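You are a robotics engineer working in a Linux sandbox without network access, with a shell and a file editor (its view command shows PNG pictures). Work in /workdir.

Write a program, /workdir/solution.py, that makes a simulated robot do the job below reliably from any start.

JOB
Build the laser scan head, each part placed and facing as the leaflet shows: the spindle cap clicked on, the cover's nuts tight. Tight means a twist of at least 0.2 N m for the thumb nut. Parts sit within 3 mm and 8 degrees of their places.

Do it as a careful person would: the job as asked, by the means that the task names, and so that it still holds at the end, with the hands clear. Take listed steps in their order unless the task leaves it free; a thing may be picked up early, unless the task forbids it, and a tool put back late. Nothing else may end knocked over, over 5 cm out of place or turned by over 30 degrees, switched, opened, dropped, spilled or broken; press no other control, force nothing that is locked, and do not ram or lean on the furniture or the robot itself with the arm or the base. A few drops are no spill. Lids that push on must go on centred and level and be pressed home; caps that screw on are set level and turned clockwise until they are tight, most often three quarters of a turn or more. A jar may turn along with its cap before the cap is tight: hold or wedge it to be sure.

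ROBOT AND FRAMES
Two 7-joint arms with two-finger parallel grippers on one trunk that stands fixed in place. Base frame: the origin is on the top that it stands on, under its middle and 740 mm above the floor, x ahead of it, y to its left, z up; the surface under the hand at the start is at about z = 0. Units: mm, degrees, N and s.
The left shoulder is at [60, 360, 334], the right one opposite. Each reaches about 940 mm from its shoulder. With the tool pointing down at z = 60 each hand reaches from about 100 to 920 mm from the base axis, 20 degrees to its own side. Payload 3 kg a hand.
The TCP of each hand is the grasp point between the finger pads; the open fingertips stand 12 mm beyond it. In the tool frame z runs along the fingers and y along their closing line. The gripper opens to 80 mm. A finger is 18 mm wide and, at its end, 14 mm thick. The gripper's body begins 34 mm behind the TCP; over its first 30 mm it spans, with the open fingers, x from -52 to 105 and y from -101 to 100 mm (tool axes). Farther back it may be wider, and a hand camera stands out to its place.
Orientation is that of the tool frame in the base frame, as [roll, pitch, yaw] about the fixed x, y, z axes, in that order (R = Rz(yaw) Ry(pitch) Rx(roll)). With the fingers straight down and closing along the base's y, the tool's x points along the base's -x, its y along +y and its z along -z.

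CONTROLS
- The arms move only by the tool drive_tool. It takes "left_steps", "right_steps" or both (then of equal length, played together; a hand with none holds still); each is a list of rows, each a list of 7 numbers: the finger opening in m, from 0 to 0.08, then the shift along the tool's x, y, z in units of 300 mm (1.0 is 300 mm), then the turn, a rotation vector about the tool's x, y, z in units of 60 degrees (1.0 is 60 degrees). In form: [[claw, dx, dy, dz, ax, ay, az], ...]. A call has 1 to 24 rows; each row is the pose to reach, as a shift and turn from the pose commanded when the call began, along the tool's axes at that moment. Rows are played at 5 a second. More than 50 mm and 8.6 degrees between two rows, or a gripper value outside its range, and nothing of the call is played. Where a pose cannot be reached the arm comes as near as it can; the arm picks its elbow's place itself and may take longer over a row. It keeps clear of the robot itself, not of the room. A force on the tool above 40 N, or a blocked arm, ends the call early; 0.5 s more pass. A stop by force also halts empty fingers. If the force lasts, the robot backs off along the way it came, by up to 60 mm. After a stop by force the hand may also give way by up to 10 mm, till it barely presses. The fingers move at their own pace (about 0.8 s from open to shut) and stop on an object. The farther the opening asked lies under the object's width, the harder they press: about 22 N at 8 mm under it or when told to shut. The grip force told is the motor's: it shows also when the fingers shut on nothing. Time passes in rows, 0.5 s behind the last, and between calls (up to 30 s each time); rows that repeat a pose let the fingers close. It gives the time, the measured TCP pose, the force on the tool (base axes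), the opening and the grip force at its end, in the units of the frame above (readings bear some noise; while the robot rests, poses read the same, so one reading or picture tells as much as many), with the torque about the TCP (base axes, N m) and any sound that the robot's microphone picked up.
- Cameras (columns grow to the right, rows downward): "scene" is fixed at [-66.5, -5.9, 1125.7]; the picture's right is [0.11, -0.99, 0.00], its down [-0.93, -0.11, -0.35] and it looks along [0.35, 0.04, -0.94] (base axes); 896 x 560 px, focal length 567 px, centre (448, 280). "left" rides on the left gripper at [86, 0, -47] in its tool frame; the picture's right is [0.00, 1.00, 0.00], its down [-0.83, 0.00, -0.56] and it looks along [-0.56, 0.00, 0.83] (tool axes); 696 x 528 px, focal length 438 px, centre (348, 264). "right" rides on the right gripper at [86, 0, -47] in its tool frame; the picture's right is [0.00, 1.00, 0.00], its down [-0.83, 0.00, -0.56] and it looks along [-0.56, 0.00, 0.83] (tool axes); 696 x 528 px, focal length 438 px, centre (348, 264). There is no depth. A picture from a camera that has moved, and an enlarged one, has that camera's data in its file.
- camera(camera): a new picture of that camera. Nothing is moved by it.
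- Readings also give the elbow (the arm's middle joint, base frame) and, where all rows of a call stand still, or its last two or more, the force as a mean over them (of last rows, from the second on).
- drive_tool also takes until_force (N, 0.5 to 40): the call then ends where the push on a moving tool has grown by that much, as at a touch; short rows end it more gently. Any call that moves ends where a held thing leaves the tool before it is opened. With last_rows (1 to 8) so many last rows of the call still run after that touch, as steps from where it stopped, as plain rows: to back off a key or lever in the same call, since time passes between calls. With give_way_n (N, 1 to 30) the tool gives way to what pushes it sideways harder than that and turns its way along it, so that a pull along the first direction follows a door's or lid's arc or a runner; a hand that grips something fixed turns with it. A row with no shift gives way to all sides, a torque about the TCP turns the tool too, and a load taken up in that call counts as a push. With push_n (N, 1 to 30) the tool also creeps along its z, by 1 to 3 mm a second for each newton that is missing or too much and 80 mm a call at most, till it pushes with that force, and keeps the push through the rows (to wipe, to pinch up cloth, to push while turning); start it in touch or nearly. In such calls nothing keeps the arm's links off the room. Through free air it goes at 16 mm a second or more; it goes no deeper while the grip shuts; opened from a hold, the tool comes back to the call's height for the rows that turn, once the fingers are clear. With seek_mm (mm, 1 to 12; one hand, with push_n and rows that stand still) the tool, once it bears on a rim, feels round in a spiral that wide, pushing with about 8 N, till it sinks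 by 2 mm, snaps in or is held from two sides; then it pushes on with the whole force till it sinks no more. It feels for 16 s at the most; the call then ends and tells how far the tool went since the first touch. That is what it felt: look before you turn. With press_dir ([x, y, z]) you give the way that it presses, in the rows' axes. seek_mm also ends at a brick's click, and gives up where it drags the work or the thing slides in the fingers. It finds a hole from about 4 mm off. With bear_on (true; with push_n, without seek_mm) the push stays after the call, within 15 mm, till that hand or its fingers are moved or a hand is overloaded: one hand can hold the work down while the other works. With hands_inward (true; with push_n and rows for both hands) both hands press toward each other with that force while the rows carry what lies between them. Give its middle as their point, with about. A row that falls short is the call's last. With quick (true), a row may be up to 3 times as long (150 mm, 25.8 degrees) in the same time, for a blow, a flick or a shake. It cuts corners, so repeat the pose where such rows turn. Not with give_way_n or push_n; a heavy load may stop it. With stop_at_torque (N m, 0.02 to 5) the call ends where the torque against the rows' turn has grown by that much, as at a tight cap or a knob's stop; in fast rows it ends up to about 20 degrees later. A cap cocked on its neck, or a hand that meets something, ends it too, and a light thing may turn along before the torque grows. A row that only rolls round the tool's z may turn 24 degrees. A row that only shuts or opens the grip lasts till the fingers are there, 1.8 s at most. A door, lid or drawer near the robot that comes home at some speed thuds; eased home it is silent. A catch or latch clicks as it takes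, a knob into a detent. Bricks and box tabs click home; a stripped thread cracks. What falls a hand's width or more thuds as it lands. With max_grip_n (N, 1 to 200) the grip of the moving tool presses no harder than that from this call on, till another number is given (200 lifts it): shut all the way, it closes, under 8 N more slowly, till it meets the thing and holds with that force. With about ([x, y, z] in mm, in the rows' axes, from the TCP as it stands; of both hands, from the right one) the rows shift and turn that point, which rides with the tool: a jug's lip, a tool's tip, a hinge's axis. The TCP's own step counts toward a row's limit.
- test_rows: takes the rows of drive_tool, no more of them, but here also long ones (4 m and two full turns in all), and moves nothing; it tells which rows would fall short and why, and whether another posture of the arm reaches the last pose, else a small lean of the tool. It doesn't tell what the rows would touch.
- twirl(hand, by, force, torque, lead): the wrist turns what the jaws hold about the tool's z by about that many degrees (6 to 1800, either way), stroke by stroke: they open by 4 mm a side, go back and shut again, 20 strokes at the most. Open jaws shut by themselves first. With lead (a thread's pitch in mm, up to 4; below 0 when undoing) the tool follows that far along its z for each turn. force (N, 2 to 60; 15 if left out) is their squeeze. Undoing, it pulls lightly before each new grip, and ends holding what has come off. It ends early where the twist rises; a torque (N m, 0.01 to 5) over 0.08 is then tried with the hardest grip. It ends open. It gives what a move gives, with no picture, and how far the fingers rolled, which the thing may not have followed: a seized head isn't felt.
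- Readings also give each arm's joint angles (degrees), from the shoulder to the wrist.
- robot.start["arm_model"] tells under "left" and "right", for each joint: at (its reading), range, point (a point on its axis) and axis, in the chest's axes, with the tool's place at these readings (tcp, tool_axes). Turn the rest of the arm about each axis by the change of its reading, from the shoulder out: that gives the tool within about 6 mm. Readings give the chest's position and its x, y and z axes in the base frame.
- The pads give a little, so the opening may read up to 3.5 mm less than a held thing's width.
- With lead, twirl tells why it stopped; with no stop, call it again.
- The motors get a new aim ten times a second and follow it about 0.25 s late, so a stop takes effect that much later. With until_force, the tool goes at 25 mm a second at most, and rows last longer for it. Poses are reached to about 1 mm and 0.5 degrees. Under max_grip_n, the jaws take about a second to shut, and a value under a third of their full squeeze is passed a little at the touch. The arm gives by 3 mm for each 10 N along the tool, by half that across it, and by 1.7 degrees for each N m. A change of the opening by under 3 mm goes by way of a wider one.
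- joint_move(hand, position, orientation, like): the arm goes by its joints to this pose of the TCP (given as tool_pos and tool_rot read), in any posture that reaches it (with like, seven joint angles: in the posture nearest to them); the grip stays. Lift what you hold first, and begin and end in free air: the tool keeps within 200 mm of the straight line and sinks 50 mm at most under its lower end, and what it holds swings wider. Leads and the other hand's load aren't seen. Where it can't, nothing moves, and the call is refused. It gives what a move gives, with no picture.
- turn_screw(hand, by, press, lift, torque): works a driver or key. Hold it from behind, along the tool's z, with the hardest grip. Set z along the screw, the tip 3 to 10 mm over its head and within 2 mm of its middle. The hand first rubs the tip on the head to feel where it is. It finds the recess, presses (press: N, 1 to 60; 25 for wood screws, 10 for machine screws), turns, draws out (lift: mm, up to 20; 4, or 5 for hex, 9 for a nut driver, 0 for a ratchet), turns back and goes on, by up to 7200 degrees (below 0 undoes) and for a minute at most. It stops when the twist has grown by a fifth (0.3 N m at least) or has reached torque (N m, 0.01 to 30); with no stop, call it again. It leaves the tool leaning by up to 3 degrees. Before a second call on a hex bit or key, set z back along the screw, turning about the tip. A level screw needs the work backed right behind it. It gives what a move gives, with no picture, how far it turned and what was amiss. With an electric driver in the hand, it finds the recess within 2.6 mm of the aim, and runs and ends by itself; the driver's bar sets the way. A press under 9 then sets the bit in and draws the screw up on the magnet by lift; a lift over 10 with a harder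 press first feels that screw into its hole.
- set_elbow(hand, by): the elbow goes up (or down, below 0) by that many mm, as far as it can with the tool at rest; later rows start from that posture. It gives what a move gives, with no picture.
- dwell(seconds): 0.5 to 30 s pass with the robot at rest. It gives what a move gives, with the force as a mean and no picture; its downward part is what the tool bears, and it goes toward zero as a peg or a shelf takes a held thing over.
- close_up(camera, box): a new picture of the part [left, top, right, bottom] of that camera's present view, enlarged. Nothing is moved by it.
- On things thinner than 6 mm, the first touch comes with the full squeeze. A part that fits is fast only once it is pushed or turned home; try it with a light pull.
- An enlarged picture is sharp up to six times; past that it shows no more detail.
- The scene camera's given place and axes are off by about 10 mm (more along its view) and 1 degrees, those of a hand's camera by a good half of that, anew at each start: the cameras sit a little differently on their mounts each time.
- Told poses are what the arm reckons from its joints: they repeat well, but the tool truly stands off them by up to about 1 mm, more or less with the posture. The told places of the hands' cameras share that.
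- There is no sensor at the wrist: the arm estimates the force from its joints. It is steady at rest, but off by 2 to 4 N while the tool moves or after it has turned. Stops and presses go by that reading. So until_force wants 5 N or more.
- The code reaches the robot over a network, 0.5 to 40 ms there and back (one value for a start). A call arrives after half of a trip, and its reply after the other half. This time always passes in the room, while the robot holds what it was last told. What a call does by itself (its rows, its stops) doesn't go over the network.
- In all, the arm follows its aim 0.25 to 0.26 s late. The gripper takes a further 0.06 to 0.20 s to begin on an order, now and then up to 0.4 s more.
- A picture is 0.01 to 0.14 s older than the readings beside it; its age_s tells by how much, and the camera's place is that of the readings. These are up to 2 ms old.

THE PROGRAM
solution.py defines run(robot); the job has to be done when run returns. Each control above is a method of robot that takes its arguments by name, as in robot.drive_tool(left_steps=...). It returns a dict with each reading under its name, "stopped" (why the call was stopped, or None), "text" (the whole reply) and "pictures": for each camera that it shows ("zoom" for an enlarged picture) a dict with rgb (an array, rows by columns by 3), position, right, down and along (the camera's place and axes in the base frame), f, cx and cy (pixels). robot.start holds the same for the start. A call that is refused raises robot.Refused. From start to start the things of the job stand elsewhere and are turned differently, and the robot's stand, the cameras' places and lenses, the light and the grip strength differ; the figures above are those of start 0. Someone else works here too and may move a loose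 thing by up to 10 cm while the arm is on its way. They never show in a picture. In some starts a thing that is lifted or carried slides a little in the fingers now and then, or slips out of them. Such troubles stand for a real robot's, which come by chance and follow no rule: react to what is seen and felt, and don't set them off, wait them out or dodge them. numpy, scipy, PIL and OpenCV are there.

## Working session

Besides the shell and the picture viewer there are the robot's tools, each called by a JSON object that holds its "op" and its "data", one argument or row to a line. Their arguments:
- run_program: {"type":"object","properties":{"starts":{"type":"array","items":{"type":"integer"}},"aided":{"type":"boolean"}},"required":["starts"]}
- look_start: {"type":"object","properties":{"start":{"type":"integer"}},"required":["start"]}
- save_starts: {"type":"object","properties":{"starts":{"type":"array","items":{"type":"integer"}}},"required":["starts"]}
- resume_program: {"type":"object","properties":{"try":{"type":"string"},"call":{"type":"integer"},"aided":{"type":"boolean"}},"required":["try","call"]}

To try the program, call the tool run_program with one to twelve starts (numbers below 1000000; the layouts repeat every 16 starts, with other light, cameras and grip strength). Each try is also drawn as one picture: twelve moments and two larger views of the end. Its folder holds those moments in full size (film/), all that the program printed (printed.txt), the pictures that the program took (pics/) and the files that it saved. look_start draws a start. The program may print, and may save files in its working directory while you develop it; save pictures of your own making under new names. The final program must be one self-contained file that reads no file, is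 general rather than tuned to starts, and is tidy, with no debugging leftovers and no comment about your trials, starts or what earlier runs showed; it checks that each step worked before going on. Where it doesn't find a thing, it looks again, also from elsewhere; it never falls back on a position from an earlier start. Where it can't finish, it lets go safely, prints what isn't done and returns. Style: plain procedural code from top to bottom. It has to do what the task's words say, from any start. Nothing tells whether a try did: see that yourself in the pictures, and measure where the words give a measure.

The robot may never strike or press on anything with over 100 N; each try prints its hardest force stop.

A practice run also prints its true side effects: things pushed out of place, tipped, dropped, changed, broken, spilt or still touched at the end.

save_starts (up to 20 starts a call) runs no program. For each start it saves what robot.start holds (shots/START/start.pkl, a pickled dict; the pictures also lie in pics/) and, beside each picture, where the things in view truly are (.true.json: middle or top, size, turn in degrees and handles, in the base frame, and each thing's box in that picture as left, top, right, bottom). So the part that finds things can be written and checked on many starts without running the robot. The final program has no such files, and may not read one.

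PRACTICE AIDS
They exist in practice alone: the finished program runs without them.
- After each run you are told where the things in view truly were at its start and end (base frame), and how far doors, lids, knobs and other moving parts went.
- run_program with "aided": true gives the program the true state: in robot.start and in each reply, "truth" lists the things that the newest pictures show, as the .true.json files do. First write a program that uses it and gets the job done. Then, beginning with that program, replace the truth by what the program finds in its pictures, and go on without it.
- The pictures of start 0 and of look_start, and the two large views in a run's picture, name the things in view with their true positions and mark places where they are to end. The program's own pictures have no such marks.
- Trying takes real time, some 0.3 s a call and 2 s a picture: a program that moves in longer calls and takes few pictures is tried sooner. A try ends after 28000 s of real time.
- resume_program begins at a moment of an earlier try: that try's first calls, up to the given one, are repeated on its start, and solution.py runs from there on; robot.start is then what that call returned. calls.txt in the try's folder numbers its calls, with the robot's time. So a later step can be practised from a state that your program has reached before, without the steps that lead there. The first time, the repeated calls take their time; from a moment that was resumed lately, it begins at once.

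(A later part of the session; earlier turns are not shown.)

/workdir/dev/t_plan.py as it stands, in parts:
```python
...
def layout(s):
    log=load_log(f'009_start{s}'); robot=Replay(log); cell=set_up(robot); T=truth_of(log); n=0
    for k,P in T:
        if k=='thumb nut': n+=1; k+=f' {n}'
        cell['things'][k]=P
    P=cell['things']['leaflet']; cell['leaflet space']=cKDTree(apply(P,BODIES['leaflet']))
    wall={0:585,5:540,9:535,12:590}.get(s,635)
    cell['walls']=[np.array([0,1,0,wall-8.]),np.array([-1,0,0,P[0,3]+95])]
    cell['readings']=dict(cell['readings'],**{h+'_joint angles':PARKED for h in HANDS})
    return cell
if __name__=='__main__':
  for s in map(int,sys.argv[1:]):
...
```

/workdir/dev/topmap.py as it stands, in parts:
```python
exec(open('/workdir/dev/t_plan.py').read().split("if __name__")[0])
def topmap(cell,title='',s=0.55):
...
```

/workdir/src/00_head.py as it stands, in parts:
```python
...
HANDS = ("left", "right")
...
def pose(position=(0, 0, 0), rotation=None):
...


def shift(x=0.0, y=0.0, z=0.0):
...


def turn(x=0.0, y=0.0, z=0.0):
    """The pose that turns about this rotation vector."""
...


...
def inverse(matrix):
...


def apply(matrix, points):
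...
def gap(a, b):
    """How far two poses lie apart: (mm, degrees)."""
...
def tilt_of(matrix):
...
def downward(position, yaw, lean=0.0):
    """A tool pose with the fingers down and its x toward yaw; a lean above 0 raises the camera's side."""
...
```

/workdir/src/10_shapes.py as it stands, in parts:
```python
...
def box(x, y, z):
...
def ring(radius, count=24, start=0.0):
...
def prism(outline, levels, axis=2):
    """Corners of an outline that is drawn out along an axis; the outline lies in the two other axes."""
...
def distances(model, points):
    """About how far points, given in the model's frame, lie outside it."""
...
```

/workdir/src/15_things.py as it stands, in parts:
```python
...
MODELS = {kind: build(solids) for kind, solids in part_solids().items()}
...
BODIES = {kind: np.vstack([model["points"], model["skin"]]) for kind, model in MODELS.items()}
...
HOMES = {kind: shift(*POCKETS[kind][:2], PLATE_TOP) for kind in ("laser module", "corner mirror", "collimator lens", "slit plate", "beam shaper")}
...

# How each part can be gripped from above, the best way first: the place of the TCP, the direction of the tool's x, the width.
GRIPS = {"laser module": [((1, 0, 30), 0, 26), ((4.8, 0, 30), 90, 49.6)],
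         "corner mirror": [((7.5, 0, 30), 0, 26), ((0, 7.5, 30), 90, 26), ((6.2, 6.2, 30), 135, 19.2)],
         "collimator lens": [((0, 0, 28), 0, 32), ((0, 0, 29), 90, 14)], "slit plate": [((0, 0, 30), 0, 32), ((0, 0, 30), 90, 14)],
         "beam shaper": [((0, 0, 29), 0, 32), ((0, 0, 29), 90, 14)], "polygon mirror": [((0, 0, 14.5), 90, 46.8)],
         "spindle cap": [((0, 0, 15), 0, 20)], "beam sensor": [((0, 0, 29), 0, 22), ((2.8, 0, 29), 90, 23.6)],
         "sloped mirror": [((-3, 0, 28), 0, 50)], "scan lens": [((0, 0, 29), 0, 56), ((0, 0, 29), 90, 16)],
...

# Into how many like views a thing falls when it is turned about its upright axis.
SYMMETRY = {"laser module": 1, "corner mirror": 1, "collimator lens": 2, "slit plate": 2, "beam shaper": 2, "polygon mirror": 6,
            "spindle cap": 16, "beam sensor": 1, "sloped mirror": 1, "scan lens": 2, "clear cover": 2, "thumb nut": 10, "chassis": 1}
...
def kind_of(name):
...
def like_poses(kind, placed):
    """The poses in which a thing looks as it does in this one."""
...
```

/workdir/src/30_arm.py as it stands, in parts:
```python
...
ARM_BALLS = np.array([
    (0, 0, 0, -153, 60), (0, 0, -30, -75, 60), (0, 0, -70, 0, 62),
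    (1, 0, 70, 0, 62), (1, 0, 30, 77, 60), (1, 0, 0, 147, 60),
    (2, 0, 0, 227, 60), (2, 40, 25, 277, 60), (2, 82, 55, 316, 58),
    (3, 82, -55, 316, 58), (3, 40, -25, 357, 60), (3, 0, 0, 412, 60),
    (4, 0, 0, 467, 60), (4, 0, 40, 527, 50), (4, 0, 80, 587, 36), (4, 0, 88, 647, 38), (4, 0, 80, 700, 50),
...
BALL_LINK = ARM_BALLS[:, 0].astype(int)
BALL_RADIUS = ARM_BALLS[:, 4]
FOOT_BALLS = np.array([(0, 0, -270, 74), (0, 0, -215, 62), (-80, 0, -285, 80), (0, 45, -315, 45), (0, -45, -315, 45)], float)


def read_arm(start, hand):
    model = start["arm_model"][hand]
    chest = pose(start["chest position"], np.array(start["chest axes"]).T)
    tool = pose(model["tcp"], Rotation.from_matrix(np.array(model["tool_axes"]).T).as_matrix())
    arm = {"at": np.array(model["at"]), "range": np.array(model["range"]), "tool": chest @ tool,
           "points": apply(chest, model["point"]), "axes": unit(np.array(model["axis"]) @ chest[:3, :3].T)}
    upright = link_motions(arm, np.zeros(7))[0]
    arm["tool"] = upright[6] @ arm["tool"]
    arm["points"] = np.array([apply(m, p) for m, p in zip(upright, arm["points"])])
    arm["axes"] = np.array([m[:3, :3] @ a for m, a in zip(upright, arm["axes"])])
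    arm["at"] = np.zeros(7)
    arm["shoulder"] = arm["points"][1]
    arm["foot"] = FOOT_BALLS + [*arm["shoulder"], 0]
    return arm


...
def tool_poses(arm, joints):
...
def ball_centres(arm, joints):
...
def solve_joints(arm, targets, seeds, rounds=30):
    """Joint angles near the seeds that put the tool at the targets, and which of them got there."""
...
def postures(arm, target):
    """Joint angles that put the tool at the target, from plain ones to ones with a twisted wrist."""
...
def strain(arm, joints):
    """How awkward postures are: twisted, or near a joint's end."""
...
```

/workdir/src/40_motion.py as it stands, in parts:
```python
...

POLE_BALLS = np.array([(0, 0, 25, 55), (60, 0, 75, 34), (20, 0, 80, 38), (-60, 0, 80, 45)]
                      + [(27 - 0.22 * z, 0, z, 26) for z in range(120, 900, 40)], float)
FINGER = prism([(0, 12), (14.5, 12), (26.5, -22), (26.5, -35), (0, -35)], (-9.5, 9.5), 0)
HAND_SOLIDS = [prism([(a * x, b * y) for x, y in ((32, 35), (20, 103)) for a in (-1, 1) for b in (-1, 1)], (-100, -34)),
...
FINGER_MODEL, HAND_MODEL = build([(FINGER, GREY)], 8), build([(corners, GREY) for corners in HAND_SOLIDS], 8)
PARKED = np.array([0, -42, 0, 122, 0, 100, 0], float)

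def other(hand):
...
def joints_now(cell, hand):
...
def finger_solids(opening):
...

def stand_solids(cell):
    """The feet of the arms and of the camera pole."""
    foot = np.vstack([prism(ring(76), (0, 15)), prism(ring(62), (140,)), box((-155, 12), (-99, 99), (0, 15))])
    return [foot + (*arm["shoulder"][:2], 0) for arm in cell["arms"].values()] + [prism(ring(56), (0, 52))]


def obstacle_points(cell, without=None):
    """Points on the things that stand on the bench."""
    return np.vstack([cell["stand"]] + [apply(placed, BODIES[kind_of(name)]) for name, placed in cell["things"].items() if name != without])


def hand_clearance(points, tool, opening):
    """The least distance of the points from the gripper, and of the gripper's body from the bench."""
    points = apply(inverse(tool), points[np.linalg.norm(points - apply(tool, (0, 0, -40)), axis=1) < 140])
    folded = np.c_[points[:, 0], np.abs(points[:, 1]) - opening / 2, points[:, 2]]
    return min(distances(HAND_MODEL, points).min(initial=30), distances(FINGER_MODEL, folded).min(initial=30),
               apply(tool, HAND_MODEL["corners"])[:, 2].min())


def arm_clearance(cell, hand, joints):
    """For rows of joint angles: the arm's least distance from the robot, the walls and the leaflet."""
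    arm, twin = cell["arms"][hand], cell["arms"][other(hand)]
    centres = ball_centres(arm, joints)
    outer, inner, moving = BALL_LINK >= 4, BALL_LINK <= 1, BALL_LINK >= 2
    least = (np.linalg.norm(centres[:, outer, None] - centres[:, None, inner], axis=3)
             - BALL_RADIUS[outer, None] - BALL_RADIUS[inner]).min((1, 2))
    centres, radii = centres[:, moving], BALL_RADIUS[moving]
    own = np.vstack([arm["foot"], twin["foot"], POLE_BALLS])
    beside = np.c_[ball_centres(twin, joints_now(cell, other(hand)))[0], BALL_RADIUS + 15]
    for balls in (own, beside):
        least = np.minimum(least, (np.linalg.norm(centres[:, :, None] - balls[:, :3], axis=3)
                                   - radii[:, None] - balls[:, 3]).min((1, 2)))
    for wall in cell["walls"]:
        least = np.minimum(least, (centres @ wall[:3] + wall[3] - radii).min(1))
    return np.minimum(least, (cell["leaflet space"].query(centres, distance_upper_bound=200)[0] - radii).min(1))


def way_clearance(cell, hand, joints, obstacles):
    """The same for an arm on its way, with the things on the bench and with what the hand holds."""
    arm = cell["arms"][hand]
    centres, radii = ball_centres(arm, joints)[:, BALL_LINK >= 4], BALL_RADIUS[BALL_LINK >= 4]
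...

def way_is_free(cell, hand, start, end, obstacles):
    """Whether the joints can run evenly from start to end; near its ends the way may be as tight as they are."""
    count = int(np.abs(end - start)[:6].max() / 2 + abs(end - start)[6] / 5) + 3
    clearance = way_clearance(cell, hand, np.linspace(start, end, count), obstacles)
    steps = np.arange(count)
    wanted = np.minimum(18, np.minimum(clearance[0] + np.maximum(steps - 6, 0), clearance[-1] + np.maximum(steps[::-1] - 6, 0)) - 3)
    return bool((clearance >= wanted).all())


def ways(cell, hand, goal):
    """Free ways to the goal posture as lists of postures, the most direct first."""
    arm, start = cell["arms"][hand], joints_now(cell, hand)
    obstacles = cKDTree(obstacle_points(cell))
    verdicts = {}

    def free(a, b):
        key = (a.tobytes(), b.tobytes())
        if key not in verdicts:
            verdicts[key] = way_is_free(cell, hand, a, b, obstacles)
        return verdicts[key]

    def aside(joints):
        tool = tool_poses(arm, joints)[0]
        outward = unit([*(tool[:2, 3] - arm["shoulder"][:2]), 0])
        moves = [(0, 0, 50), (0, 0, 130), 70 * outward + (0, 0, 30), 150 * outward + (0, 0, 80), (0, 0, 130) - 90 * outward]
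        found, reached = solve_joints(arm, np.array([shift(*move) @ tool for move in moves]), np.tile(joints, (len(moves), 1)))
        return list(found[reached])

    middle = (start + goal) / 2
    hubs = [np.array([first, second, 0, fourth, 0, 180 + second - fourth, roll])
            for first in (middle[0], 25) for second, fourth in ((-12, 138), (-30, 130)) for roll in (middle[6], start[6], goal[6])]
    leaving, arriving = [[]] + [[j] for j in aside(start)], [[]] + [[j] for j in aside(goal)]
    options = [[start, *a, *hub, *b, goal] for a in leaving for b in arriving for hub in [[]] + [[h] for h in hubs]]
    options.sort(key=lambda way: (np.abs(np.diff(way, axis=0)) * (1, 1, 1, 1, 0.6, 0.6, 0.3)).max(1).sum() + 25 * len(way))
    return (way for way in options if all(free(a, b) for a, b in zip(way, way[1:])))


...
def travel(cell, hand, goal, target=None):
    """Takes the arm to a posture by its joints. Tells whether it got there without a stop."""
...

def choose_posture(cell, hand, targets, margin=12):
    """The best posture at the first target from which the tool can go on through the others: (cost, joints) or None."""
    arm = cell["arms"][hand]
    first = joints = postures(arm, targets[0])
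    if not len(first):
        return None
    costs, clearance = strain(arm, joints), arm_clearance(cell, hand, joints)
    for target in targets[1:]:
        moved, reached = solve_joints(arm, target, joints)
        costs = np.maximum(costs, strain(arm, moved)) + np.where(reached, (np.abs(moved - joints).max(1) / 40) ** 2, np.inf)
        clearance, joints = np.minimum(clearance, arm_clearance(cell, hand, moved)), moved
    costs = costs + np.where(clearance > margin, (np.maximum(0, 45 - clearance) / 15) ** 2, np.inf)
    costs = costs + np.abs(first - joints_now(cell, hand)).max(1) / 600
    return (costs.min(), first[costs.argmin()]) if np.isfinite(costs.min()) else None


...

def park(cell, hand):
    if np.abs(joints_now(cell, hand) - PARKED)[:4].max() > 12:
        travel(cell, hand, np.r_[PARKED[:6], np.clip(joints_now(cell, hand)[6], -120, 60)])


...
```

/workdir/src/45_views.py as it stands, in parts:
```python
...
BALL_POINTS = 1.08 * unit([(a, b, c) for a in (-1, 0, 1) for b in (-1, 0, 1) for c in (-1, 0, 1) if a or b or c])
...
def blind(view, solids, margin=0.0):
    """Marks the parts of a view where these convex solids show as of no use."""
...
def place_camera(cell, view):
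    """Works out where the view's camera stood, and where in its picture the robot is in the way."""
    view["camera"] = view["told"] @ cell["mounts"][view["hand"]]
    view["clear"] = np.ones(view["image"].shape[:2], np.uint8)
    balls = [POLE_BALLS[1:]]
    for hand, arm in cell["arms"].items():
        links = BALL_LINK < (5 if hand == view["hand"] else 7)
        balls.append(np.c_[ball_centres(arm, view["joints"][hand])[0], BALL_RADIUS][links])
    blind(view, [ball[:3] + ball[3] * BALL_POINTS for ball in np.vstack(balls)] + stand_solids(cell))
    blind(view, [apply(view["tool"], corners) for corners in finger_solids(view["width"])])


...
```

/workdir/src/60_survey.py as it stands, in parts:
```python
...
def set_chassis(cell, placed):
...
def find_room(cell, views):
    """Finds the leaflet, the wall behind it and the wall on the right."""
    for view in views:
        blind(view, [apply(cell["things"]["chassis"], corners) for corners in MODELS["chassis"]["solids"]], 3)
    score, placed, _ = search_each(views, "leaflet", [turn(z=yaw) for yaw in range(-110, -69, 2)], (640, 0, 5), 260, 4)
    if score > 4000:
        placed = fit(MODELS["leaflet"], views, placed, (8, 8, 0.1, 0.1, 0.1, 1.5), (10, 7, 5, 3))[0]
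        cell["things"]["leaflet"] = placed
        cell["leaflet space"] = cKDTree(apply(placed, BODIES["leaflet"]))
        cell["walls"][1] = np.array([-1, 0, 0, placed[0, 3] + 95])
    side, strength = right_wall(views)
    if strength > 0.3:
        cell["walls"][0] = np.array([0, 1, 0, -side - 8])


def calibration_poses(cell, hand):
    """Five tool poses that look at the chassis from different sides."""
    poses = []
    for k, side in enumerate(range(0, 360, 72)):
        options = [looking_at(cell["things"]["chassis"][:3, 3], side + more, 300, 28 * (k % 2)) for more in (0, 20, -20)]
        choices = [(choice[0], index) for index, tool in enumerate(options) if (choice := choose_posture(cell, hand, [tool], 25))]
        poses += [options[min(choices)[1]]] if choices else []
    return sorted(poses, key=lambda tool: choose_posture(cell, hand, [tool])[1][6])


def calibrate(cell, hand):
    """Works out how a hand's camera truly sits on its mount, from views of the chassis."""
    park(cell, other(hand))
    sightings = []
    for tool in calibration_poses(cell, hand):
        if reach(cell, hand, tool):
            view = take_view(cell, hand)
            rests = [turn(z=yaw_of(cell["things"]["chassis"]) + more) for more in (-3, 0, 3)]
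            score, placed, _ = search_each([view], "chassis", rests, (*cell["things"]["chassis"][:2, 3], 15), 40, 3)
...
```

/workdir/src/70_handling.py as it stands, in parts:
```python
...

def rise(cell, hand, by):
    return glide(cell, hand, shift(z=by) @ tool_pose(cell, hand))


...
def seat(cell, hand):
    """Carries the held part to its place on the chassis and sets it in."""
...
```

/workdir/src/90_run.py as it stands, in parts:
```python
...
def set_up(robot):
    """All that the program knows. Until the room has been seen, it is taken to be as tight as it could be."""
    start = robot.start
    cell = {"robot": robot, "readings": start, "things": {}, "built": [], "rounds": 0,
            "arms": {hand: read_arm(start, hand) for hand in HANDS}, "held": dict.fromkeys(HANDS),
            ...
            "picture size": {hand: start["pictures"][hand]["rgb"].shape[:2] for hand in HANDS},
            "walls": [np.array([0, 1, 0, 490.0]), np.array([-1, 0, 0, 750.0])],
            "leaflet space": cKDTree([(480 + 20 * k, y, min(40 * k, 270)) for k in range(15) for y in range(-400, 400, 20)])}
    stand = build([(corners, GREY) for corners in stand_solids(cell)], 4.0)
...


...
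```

View /workdir/view/p.png

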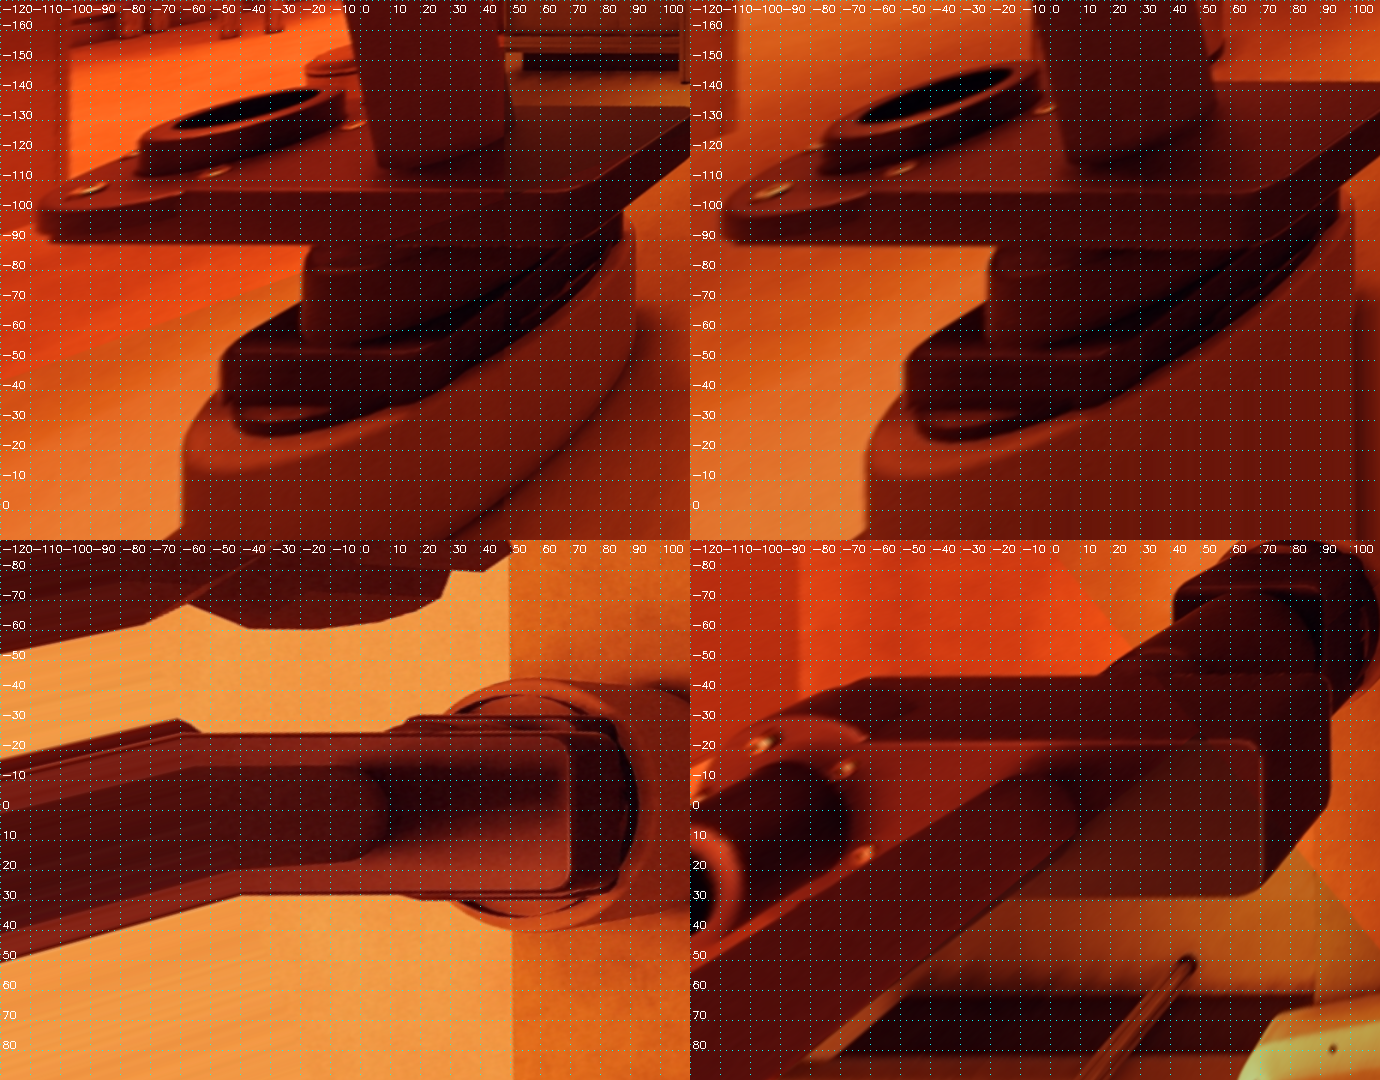

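```bash
cd /workdir
python - <<'E'
p='src/30_arm.py'; s=open(p).read()
s=s.replace('''FOOT_BALLS = np.array([(0, 0, -270, 74), (0, 0, -215, 62), (-80, 0, -285, 80), (0, 45, -315, 45), (0, -45, -315, 45)], float)
''','''OF_GRIPPER = ARM_BALLS[:, 3] > 800
''').replace('''    arm["foot"] = FOOT_BALLS + [*arm["shoulder"], 0]
''','')
open(p,'w').write(s)

p='src/40_motion.py'; s=open(p).read()
a=s.index('POLE_BALLS ='); b=s.index('FINGER =')
s=s[:a]+s[b:]
a=s.index('def stand_solids'); b=s.index('def way_is_free')
s=s[:a]+'''def stand_solids(cell):
    """The feet of the arms, and the camera pole with its foot and bracket."""
    foot = np.vstack([prism(ring(76), (0, 15)), prism(ring(62), (140,)), box((-155, 12), (-99, 99), (0, 15))])
    pole = np.vstack([prism(ring(18, 12) + (15 - 0.2 * z, 0), (z,)) for z in (105, 900)])
    return [foot + (*arm["shoulder"][:2], 0) for arm in cell["arms"].values()] + [
        prism(ring(52), (0, 52)), box((-35, 35), (-32, 32), (52, 88)), box((-110, 70), (-28, 28), (88, 105)), pole]


def surroundings(cell, without=()):
    """A search tree of points on the robot's stand and on the things on the bench."""
    unknown = [] if "leaflet" in cell["things"] else [LEAFLET_ZONE]
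    return cKDTree(np.vstack([cell["stand"]] + unknown + [apply(placed, BODIES[kind_of(name)]) for name, placed in cell["things"].items()
                                                          if name not in without]), balanced_tree=False, compact_nodes=False)


def wall_distance(cell, points):
    """How far points lie from the walls and the bench."""
    return np.min([points @ wall[:3] + wall[3] for wall in cell["walls"]] + [points[..., 2]], 0)


def free_space(cell, scene, points, bound):
    return np.minimum(wall_distance(cell, points), scene.query(points, distance_upper_bound=bound)[0])


def hand_clearance(cell, scene, tool, opening):
    """The least distance of the gripper from its surroundings; the fingers may come near the bench."""
    points = apply(inverse(tool), scene.data[scene.query_ball_point(apply(tool, (0, 0, -50)), 135)])
    folded = np.c_[points[:, 0], np.abs(points[:, 1]) - opening / 2, points[:, 2]]
    return min(distances(HAND_MODEL, points).min(initial=30), distances(FINGER_MODEL, folded).min(initial=30),
               wall_distance(cell, apply(tool, HAND_MODEL["corners"])).min())


def body_distance(cell, hand, joints, centres, radii):
    """For rows of joint angles: the least distance of a row of balls from the arm's own shoulder and from the other arm."""
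    inner = BALL_LINK <= 1
    own = np.linalg.norm(centres[:, :, None] - ball_centres(cell["arms"][hand], joints)[:, None, inner], axis=3) - BALL_RADIUS[inner]
    twin = ball_centres(cell["arms"][other(hand)], joints_now(cell, other(hand)))[0]
    twin = np.linalg.norm(centres[:, :, None] - twin, axis=3) - BALL_RADIUS - 10 * ~inner
    return (np.minimum(own.min(2) + 1000 * (radii < 0), twin.min(2)) - np.abs(radii)).min(1)


def arm_clearance(cell, hand, scene, joints):
    """For rows of joint angles: the arm's least distance from the robot, and that of its links from the surroundings."""
    centres = ball_centres(cell["arms"][hand], joints)
    links = (BALL_LINK >= 2) & ~OF_GRIPPER
    least = (free_space(cell, scene, centres[:, links], 110) - BALL_RADIUS[links]).min(1)
    radii = np.where(BALL_LINK >= 4, BALL_RADIUS, -BALL_RADIUS)
    return np.minimum(least, body_distance(cell, hand, joints, centres[:, BALL_LINK >= 2], radii[BALL_LINK >= 2]))


def thinned(points, count):
    return points[::len(points) // count + 1]


def way_clearance(cell, hand, scene, joints):
    """The same for an arm on its way, with its gripper and what that holds."""
    tools = tool_poses(cell["arms"][hand], joints)

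    def carried(points):
        return np.einsum("nij,pj->npi", tools[:, :3, :3], points) + tools[:, None, :3, 3]

    gripper = np.vstack([HAND_MODEL["corners"], thinned(HAND_MODEL["points"], 90), *finger_solids(cell["opening"][hand])])
    least = np.minimum(arm_clearance(cell, hand, scene, joints), free_space(cell, scene, carried(gripper), 40).min(1) - 3)
    if cell["held"][hand]:
        name, hold = cell["held"][hand]
        load = carried(apply(hold, thinned(BODIES[kind_of(name)], 150 if name == "clear cover" else 30)))
        least = np.minimum(least, free_space(cell, scene, load, 40).min(1))
        least = np.minimum(least, body_distance(cell, hand, joints, load, np.zeros(load.shape[1])))
    return least


'''+s[b:]
s=s.replace('def way_is_free(cell, hand, start, end, obstacles):','def way_is_free(cell, hand, scene, start, end):')
s=s.replace('way_clearance(cell, hand, np.linspace(start, end, count), obstacles)','way_clearance(cell, hand, scene, np.linspace(start, end, count))')
s=s.replace('''    obstacles = cKDTree(obstacle_points(cell))
    verdicts = {}''','''    scene, verdicts = surroundings(cell), {}''').replace('way_is_free(cell, hand, a, b, obstacles)','way_is_free(cell, hand, scene, a, b)')
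a=s.index('def choose_posture'); b=s.index('def park')
s=s[:a]+'''def choose_posture(cell, hand, scene, targets, margin):
    """The best posture at the first target from which the tool can go on through the others: (cost, joints)."""
    arm = cell["arms"][hand]
    first = joints = postures(arm, targets[0])
    if not len(first):
        return np.inf, None
    costs, clearance = strain(arm, joints), arm_clearance(cell, hand, scene, joints)
    for target in targets[1:]:
        moved, reached = solve_joints(arm, target, joints)
        costs = np.maximum(costs, strain(arm, moved)) + np.where(reached, (np.abs(moved - joints)[:, :6].max(1) / 40) ** 2, np.inf)
        clearance, joints = np.minimum(clearance, arm_clearance(cell, hand, scene, moved)), moved
    costs = costs + np.where(clearance > margin, (np.maximum(0, 35 - clearance) / 15) ** 2, np.inf)
    costs = costs + np.abs(first - joints_now(cell, hand)).max(1) / 600
    return costs.min(), first[costs.argmin()]


def free_posture(cell, hand, target):
    """The best posture with the tool at a pose in free air: (cost, joints)."""
    scene = surroundings(cell)
    return choose_posture(cell, hand, scene, [target], 15) if hand_clearance(cell, scene, target, 80) > 20 else (np.inf, None)


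def reach(cell, hand, target):
    cost, posture = free_posture(cell, hand, target)
    return np.isfinite(cost) and travel(cell, hand, posture, target)


'''+s[b:]
s=s.replace('PARKED = np','''LEAFLET_ZONE = np.array([(480 + 20 * k, y, min(40 * k, 270)) for k in range(15) for y in range(-400, 400, 20)], float)
PARKED = np''')
open(p,'w').write(s)

p='src/45_views.py'; s=open(p).read()
s=s.replace('balls = [POLE_BALLS[1:]]','balls = []')
s=s.replace('''    blind(view, [ball[:3] + ball[3] * BALL_POINTS for ball in np.vstack(balls)] + stand_solids(cell))''','''    blind(view, [ball[:3] + ball[3] * BALL_POINTS for ball in np.vstack(balls)] + stand_solids(cell), 3)''')
open(p,'w').write(s)

p='src/60_survey.py'; s=open(p).read()
s=s.replace('''        cell["leaflet space"] = cKDTree(apply(placed, BODIES["leaflet"]))
''','')
a=s.index('        choices = [(choice[0]'); b=s.index('def calibrate')
s=s[:a]+'''        (cost, posture), tool = min(((free_posture(cell, hand, tool), tool) for tool in options), key=lambda r: r[0][0])
        poses += [(posture[6], tool)] if np.isfinite(cost) else []
    return [tool for _, tool in sorted(poses, key=lambda r: r[0])]


'''+s[b:]
open(p,'w').write(s)
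p='src/90_run.py'; s=open(p).read()
s=s.replace('''np.array([-1, 0, 0, 750.0])],
            "leaflet space": cKDTree([(480 + 20 * k, y, min(40 * k, 270)) for k in range(15) for y in range(-400, 400, 20)])}''','''np.array([-1, 0, 0, 750.0])], "refused": []}''')
open(p,'w').write(s)
E
grep -n "sound\|click" -r runs/*/calls.txt | head -5; grep -l test_rows runs/*/calls.txt; grep -h -A3 test_rows runs/00[2-6]*/calls.txt | head -20; grep -h "short" runs/*/printed.txt | cut -c1-420 | sort | uniq | awk 'NR%6==1' | head -20
```

```text
runs/005_start8/calls.txt
3 4.2 s test_rows
4 4.2 s test_rows
5 4.2 s test_rows
6 4.2 s test_rows
7 4.2 s test_rows
8 4.2 s test_rows
9 4.2 s test_rows
10 4.2 s test_rows
11 4.3 s test_rows
12 4.3 s test_rows
13 4.3 s test_rows
14 4.3 s test_rows
15 4.3 s test_rows
16 4.3 s test_rows
17 4.3 s test_rows
18 4.3 s test_rows
19 4.3 s test_rows
20 4.3 s test_rows
21 4.3 s test_rows
22 4.3 s test_rows
dict_keys(['stopped', 'text', 'left hand would fall short', 'pictures'])
left 119 189 45 0.5 left hand would fall short: row 1, 2, 3 (row 1: joint 2, 4 at its end (1 is at the shoulder); short by 40.0 mm and 20.0 degrees; no clear posture reaches the last pose from here; it does with the tool turned by [15.0, 0.0, 0.0] degrees about the base axes)
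left 158 444 270 0.7 left hand would fall short: row 1, 2, 3 (row 1: the arm would meet the robot's body; short by 49.0 mm and 23.0 degrees; no clear posture reaches the last pose from here)
left 173 327 225 0.5 left hand would fall short: row 1, 2, 3 (row 1: the arm would meet the robot's body; short by 39.0 mm and 11.0 degrees; no clear posture reaches the last pose from here)
left 175 508 180 0.5 left hand would fall short: row 2, 3 (row 2: the arm would meet the robot's body; short by 107.0 mm and 0.0 degrees; another posture of the arm reaches the last pose)
left 199 539 135 0.6 left hand would fall short: row 2, 3 (row 2: joint 2, 4 at its end (1 is at the shoulder); short by 43.0 mm and 0.0 degrees; another posture of the arm reaches the last pose)
left 240 360 0 0.8 left hand would fall short: row 1, 2, 3 (row 1: the arm would meet the robot's body; short by 10.0 mm and 19.0 degrees; another posture of the arm reaches the last pose)
left 240 360 90 0.6 left hand would fall short: row 2, 3 (row 2: the arm would meet the robot's body; short by 92.0 mm and 0.0 degrees; no clear posture reaches the last pose from here; it does with the tool turned by [0.0, 30.0, 0.0] degrees about the base axes)
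left 69 142 45 0.6 left hand would fall short: row 1, 2, 3 (row 1: joint 2, 4 at its end (1 is at the shoulder); short by 70.0 mm and 28.0 degrees; another posture of the arm reaches the last pose)
left 97 72 270 0.7 left hand would fall short: row 2, 3 (row 2: the arm would meet the robot's body; short by 16.0 mm and 0.0 degrees; another posture of the arm reaches the last pose)
right 212 -263 225 0.6 right hand would fall short: row 2, 3 (row 2: the arm would meet the robot's body; short by 99.0 mm and 0.0 degrees; no clear posture reaches the last pose from here; it does with the tool turned by [-21.0, 21.0, 0.0] degrees about the base axes)
right 230 -416 180 0.5 right hand would fall short: row 2, 3 (row 2: the arm would meet the robot's body; short by 95.0 mm and 0.0 degrees; no clear posture reaches the last pose from here; it does with the tool turned by [0.0, 30.0, 0.0] degrees about the base axes)
right 241 -461 135 0.5 right hand would fall short: row 2, 3 (row 2: the arm would meet the robot's body; short by 73.0 mm and 0.0 degrees; another posture of the arm reaches the last pose)
right 92 -49 135 0.7 right hand would fall short: row 3 (row 3: the arm would meet the robot's body; short by 43.0 mm and 0.0 degrees; no clear posture reaches the last pose from here; it does with the tool turned by [-11.0, 11.0, 0.0] degrees about the base axes)
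```

```bash
cd /workdir && cat > src/65_plans.py <<'E'

# ---------------------------------------------------------------- planning grips

HOVER = 90
LEANS = (0, 15, -15, 30, -30, 42, -42, 50)
OPEN_BY, LOOSEN_BY = 11, 8


def grips(kind, placed):
    """Ways to grip a part as it stands or lies on the bench: (cost, tool pose in the part's frame, width)."""
    ways = []
    for cost, position, yaw, width in GRIPS[kind]:
        closing = (placed @ turn(z=yaw + 90))[:3, 0]
        for lean in LEANS if abs(closing[2]) < 0.1 else ():
            for flip in (-90, 90):
                tool = downward(apply(placed, position), np.degrees(np.arctan2(closing[1], closing[0])) + flip, lean)
                tool = shift(z=max(0, 2.3 - apply(tool, FINGER)[:, 2].min())) @ tool
                ways.append((cost + abs(lean) / 6, inverse(placed) @ tool, width))
    return sorted(ways, key=lambda way: way[0])


def above(tool, slanted, share=1.0):
    """Where the tool comes from and goes back to: straight up, or back along the fingers."""
    return tool @ shift(z=-HOVER * share) if slanted else shift(z=HOVER * share) @ tool


def room_for(cell, scene, tool, opening, slanted, load=None):
    """How much room the gripper has on its way down to a pose, and a load (points in the tool's frame) on the way up."""
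    least = np.inf
    for share in (0, 0.25, 0.5, 0.75, 1):
        if least > 0:
            least = min(least, hand_clearance(cell, scene, above(tool, slanted, share), opening))
        if load is not None and share:
            least = min(least, scene.query(apply(above(tool, slanted, share), load), distance_upper_bound=30)[0].min())
    return least


def best_stance(cell, hand, scene, tools, opening, slanted=False, load=None, limit=np.inf):
    """The easiest of these tool poses for the hand to come down to: (cost, index of the pose, posture above it)."""
    best = (np.inf, None, None)
    for index, tool in enumerate(tools):
        if any(side == hand and max(gap(tool, failed)) < 10 for side, failed in cell["refused"]):
            continue
        room = room_for(cell, scene, tool, opening, slanted, load)
        cramped = np.inf if room < 2 else (max(0, 9 - room) / 4) ** 2
        if cramped < min(best[0], limit):
            cost, posture = choose_posture(cell, hand, scene, [above(tool, slanted), tool], 4)
            best = min(best, (cost + cramped, index, posture), key=lambda stance: stance[0])
    return best


def choose_plan(cell, name, goals, upright=False):
    """The hand, the grip and the posture with which a part is best taken to one of the goal poses."""
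    kind, scene = kind_of(name), surroundings(cell, [name])
    poses = [like for like in like_poses(kind, cell["things"][name])[:max(1, SYMMETRY[kind] // 2)]]
    best = {"cost": np.inf}
    for hand in HANDS:
        alone = {**cell, "readings": {**cell["readings"], other(hand) + "_joint angles": PARKED}}
        for placed in poses:
            pass
    return best
E
sed -n 1,5p src/65_plans.py >/dev/null
```

```text
(no output)
```

```bash
cd /workdir && cat > src/65_plans.py <<'E'

# ---------------------------------------------------------------- planning grips

HOVER = 90
LEANS = (0, 15, -15, 30, -30, 42, -42, 50)
OPEN_BY, LOOSEN_BY = 11, 8


def grips(kind, placed):
    """Ways to grip a part as it stands or lies on the bench, the plainest first: (cost, tool pose, width)."""
    ways = []
    for like in like_poses(kind, placed):
        for cost, position, yaw, width in GRIPS[kind]:
            closing = (like @ turn(z=yaw + 90))[:3, 0]
            for lean in LEANS if abs(closing[2]) < 0.1 else ():
                for flip in (-90, 90)[:1 + SYMMETRY[kind] % 2]:
                    tool = downward(apply(like, position), np.degrees(np.arctan2(closing[1], closing[0])) + flip, lean)
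                    ways.append((cost + abs(lean) / 6, shift(z=max(0, 2.3 - apply(tool, FINGER)[:, 2].min())) @ tool, width))
    return sorted(ways, key=lambda way: way[0])


def above(tool, slanted, share=1.0):
    """Where the tool comes from and goes back to: straight up, or back along the fingers."""
    return tool @ shift(z=-HOVER * share) if slanted else shift(z=HOVER * share) @ tool


def room_for(cell, scene, tool, opening, load=None):
    """How much room the gripper has on its way down to a pose.

    With a load (points in the tool's frame) the way is along the fingers, and the load must pass on the way back.
    """
    least = np.inf
    for share in (0, 0.25, 0.5, 0.75, 1):
        if least > 0:
            least = min(least, hand_clearance(cell, scene, above(tool, load is not None, share), opening))
        if load is not None and share:
            least = min(least, scene.query(apply(above(tool, True, share), load), distance_upper_bound=30)[0].min())
    return least


def stance(cell, hand, scene, tool, opening, load=None):
    """How hard it is for the hand to come down to a tool pose, and from which posture it does so best."""
    room = room_for(cell, scene, tool, opening, load)
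    if room < 2 or any(side == hand and max(gap(tool, failed)) < 10 for side, failed in cell["refused"]):
        return np.inf, None
    cost, posture = choose_posture(cell, hand, scene, [above(tool, load is not None), tool], 4)
    return cost + (max(0, 9 - room) / 4) ** 2, posture


def choose_plan(cell, name, goals, limit=np.inf, upright=False):
    """The hand, the grip and the posture with which a part is best taken to one of the goal poses."""
    kind, placed, scene = kind_of(name), cell["things"][name], surroundings(cell, [name])
    alone = {**cell, "readings": {hand + "_joint angles": PARKED for hand in HANDS}}
    known, best = {}, {"cost": limit, "hand": None}

    def putting(hand, tool, opening):
        key = (hand, opening, (tool.round(1) + 0.0).tobytes())
        if key not in known:
            known[key] = stance(alone, hand, scene, tool, opening)[0]
        return known[key]

    for cost, tool, width in grips(kind, placed):
        grip = inverse(placed) @ tool
        for hand in HANDS if cost + 0.5 < best["cost"] and (tilt_of(grip) > 178 or not upright) else ():
            taking, posture = stance(alone, hand, scene, tool, width + OPEN_BY, apply(inverse(grip), thinned(BODIES[kind], 150)))
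            if cost + taking < best["cost"]:
                costs = [cost + taking + putting(hand, goal @ grip, width + LOOSEN_BY) for goal in goals]
                if min(costs) < best["cost"]:
                    best = {"cost": min(costs), "hand": hand, "name": name, "grip": grip, "width": width, "posture": posture,
                            "goal": goals[np.argmin(costs)]}
    return best if best["hand"] else None


def plan_seating(cell, name, limit=np.inf):
    kind = kind_of(name)
    return choose_plan(cell, name, like_poses(kind, cell["things"]["chassis"] @ HOMES[name]), limit, kind == "thumb nut")


def free_spots(cell, name, near):
    """Roomy places on the bench to stand a part on, the best first; near is where it comes from."""
    spots = box(np.arange(200, 541, 20), np.arange(-520, 521, 20), (25,))
    spots = spots[np.min([np.linalg.norm(spots[:, :2] - arm["shoulder"][:2], axis=1) for arm in cell["arms"].values()], 0) > 280]
    room = np.minimum(surroundings(cell, [name]).query(spots)[0], wall_distance(cell, spots + (0, 0, 500)) - 40) - MODELS[kind_of(name)]["radius"]
    worth = np.minimum(room, 90) - np.linalg.norm(spots - near, axis=1) / 20 - np.linalg.norm(spots - cell["things"]["chassis"][:3, 3], axis=1) / 12
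    chosen = []
    for spot in spots[np.argsort(-worth)][room[np.argsort(-worth)] > 25]:
        if len(chosen) < 4 and all(np.linalg.norm(spot - taken) > 100 for taken in chosen):
            chosen.append(spot)
    return [shift(*spot[:2]) for spot in chosen]


def plan_moving(cell, name, limit=np.inf):
    """A plan to stand a part on a free spot from which it is easy to seat."""
    best = None
    for spot in free_spots(cell, name, cell["things"][name][:3, 3]):
        plan = choose_plan(cell, name, [spot @ turn(z=yaw) for yaw in range(0, 360, 45)], limit)
        after = plan and plan_seating({**cell, "things": {**cell["things"], name: plan["goal"]}}, name, limit - plan["cost"])
        if after:
            best, limit = {**plan, "aside": True}, plan["cost"] + after["cost"] - 2
    return best


def next_move(cell, name):
    """What to do to get a part seated: to seat it, to stand it where that is easier, or to clear a neighbour away."""
    direct = plan_seating(cell, name)
    if direct and direct["cost"] < 9:
        return direct
    plan = plan_moving(cell, name, direct["cost"] - 3 if direct else np.inf) or direct
    loose = {thing: gap(placed, cell["things"][name])[0] for thing, placed in cell["things"].items()
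             if thing in HOMES and thing != name and thing not in cell["built"]}
    for neighbour in sorted(loose, key=loose.get):
        if plan is None and loose[neighbour] < 160:
            plan = plan_moving(cell, neighbour)
    return plan
E
python - <<'E'
p='src/15_things.py'; s=open(p).read()
a=s.index('# How each part can be gripped'); b=s.index('# Into how many')
s=s[:a]+'''# How each part can be gripped: what speaks against it, the place of the TCP, the direction of the tool's x, and the width.
GRIPS = {"laser module": [(0, (1, 0, 30), 0, 26), (3, (4.8, 0, 30), 90, 49.6)],
         "corner mirror": [(0, (7.5, 0, 30), 0, 26), (0, (0, 7.5, 30), 90, 26), (1, (6.2, 6.2, 30), 135, 19.2)],
         "collimator lens": [(0, (0, 0, 28), 0, 32), (1, (0, 0, 29), 90, 14)],
         "slit plate": [(0, (0, 0, 30), 0, 32), (1, (0, 0, 30), 90, 14)],
         "beam shaper": [(0, (0, 0, 29), 0, 32), (1, (0, 0, 29), 90, 14)],
         "polygon mirror": [(0, (0, 0, 14.5), 90, 46.8)], "spindle cap": [(0, (0, 0, 15), 0, 20)],
         "beam sensor": [(0, (0, 0, 29), 0, 22), (3, (2.8, 0, 29), 90, 23.6)],
         "sloped mirror": [(0, (-3, 0, 28), 0, 50), (4, (0, 0, 14.5), 90, 22), (6, (0, 14, 14.5), 90, 22), (6, (0, -14, 14.5), 90, 22)],
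         "scan lens": [(0, (0, 0, 29), 0, 56), (3, (0, 0, 17), 90, 16)],
         "clear cover": [(0, (0, 0, 19), 0, 14.6)], "thumb nut": [(0, (0, 0, 17), 0, 26.6)]}

'''+s[b:]
open(p,'w').write(s)
p='src/70_handling.py'; s=open(p).read()
a=s.index('def grips'); b=s.index('def rise')
s=s[:a]+s[b:]
s=s.replace('HOVER = 90\n','')
open(p,'w').write(s)
p='dev/t_plan.py'; s=open(p).read()
s=s.replace("; cell['leaflet space']=cKDTree(apply(P,BODIES['leaflet']))","")
a=s.index("if __name__")
s=s[:a]+'''def desc(cell,p):
    return f'{p["name"]} {cell["things"][p["name"]][:2,3].round()} {p["hand"]} c={p["cost"]:.1f} w={p["width"]} lean={180-tilt_of(p["grip"]):.0f} j5={p["posture"][4]:.0f}'+(f' ASIDE {p["goal"][:2,3]}' if 'aside' in p else '')
def dry(cell,thr=5):
    out=[]
    for name in HOMES:
        for k in range(4):
            p=next_move(cell,name)
            if p is None: out.append(f'{name} NONE {cell["things"][name][:2,3]}'); break
            if p['cost']>thr or 'aside' in p: out.append(desc(cell,p))
            if 'aside' not in p: break
            cell['things'][p['name']]=p['goal']
        cell['built'].append(name); set_chassis(cell,cell['things']['chassis'])
    return out
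if __name__=='__main__':
  for s in map(int,sys.argv[1:]):
    cell=layout(s); t0=time.time(); out=dry(cell)
    print(s,f't={time.time()-t0:.0f}','; '.join(out),flush=True)
'''
open(p,'w').write(s)
E
export OMP_NUM_THREADS=1; python dev/t_plan.py 0 1 2 3 4 5 > /tmp/a.txt 2>&1 & python dev/t_plan.py 7 9 11 12 13 14 > /tmp/b.txt 2>&1; wait; cat /tmp/a.txt /tmp/b.txt
```

```text
0 t=13 corner mirror [177. 185.] right c=0.4 w=26 lean=0 j5=-3 ASIDE [380. 100.]; slit plate [145. 120.] right c=6.5 w=32 lean=15 j5=25; beam shaper [237. 336.] right c=8.0 w=32 lean=15 j5=-10
1 t=13 laser module [379. 428.] left c=5.6 w=26 lean=0 j5=-28; corner mirror [478. 217.] left c=0.5 w=26 lean=0 j5=-0 ASIDE [520. 360.]; slit plate [481. 152.] right c=1.4 w=14 lean=0 j5=-0 ASIDE [320. 180.]; spindle cap [106.  94.] right c=5.9 w=20 lean=0 j5=-29; beam sensor [137. 254.] right c=3.1 w=22 lean=15 j5=9 ASIDE [360. 200.]; sloped mirror [100.  25.] right c=7.8 w=50 lean=30 j5=5 ASIDE [360. 200.]
2 t=16 laser module [339. 443.] left c=6.5 w=26 lean=15 j5=-38; beam shaper [119.  93.] right c=4.5 w=14 lean=15 j5=13 ASIDE [ 420. -220.]; beam sensor [ 69. 139.] right c=2.7 w=22 lean=0 j5=-41 ASIDE [ 420. -220.]; thumb nut 1 [ 591. -367.] right c=5.4 w=26.6 lean=15 j5=9 ASIDE [ 380. -240.]; thumb nut 2 [ 538. -358.] right c=3.1 w=26.6 lean=15 j5=18 ASIDE [ 380. -240.]
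3 t=9 corner mirror [188.  77.] right c=5.5 w=26 lean=0 j5=-25; slit plate [132. 221.] right c=4.1 w=14 lean=15 j5=17 ASIDE [480. 300.]; beam shaper [150.  -8.] left c=1.8 w=14 lean=0 j5=-0 ASIDE [440. 280.]; spindle cap [129.  85.] right c=6.5 w=20 lean=0 j5=-14
4 t=7 slit plate [504. 174.] right c=1.4 w=14 lean=0 j5=-0 ASIDE [440. 160.]
5 t=10 corner mirror [175. 508.] left c=8.7 w=26 lean=42 j5=1; sloped mirror [265. 227.] right c=4.5 w=22 lean=0 j5=-0 ASIDE [440. 140.]; thumb nut 2 [509. -29.] right c=2.9 w=26.6 lean=15 j5=7 ASIDE [440. 140.]
7 t=8 corner mirror [183. 254.] right c=3.2 w=26 lean=15 j5=8 ASIDE [340. 380.]
9 t=10 beam shaper [505. 141.] left c=1.5 w=14 lean=0 j5=-0 ASIDE [400. -60.]; spindle cap [173. 327.] right c=8.2 w=20 lean=15 j5=-38; sloped mirror [199. 539.] left c=8.5 w=50 lean=30 j5=-6; scan lens [521. 354.] left c=5.7 w=56 lean=15 j5=-23
11 t=26 spindle cap [241. 430.] right c=9.2 w=20 lean=15 j5=-46
12 t=14 beam shaper [222. 399.] right c=5.8 w=14 lean=15 j5=-38 ASIDE [480. 320.]; spindle cap [459.  85.] left c=7.4 w=20 lean=15 j5=-6; scan lens [266. 156.] right c=5.2 w=56 lean=15 j5=16; thumb nut 1 [ 468. -382.] right c=6.5 w=26.6 lean=0 j5=-0; thumb nut 2 [ 92. -49.] left c=7.3 w=26.6 lean=15 j5=27 ASIDE [300. 200.]
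13 t=13 spindle cap [311. 368.] left c=7.8 w=20 lean=15 j5=-4; beam sensor [245. 224.] left c=8.6 w=22 lean=30 j5=27
14 t=23 spindle cap [119. 189.] right c=3.1 w=20 lean=15 j5=18 ASIDE [420. 140.]; beam sensor [336. 395.] left c=5.3 w=22 lean=15 j5=23
```

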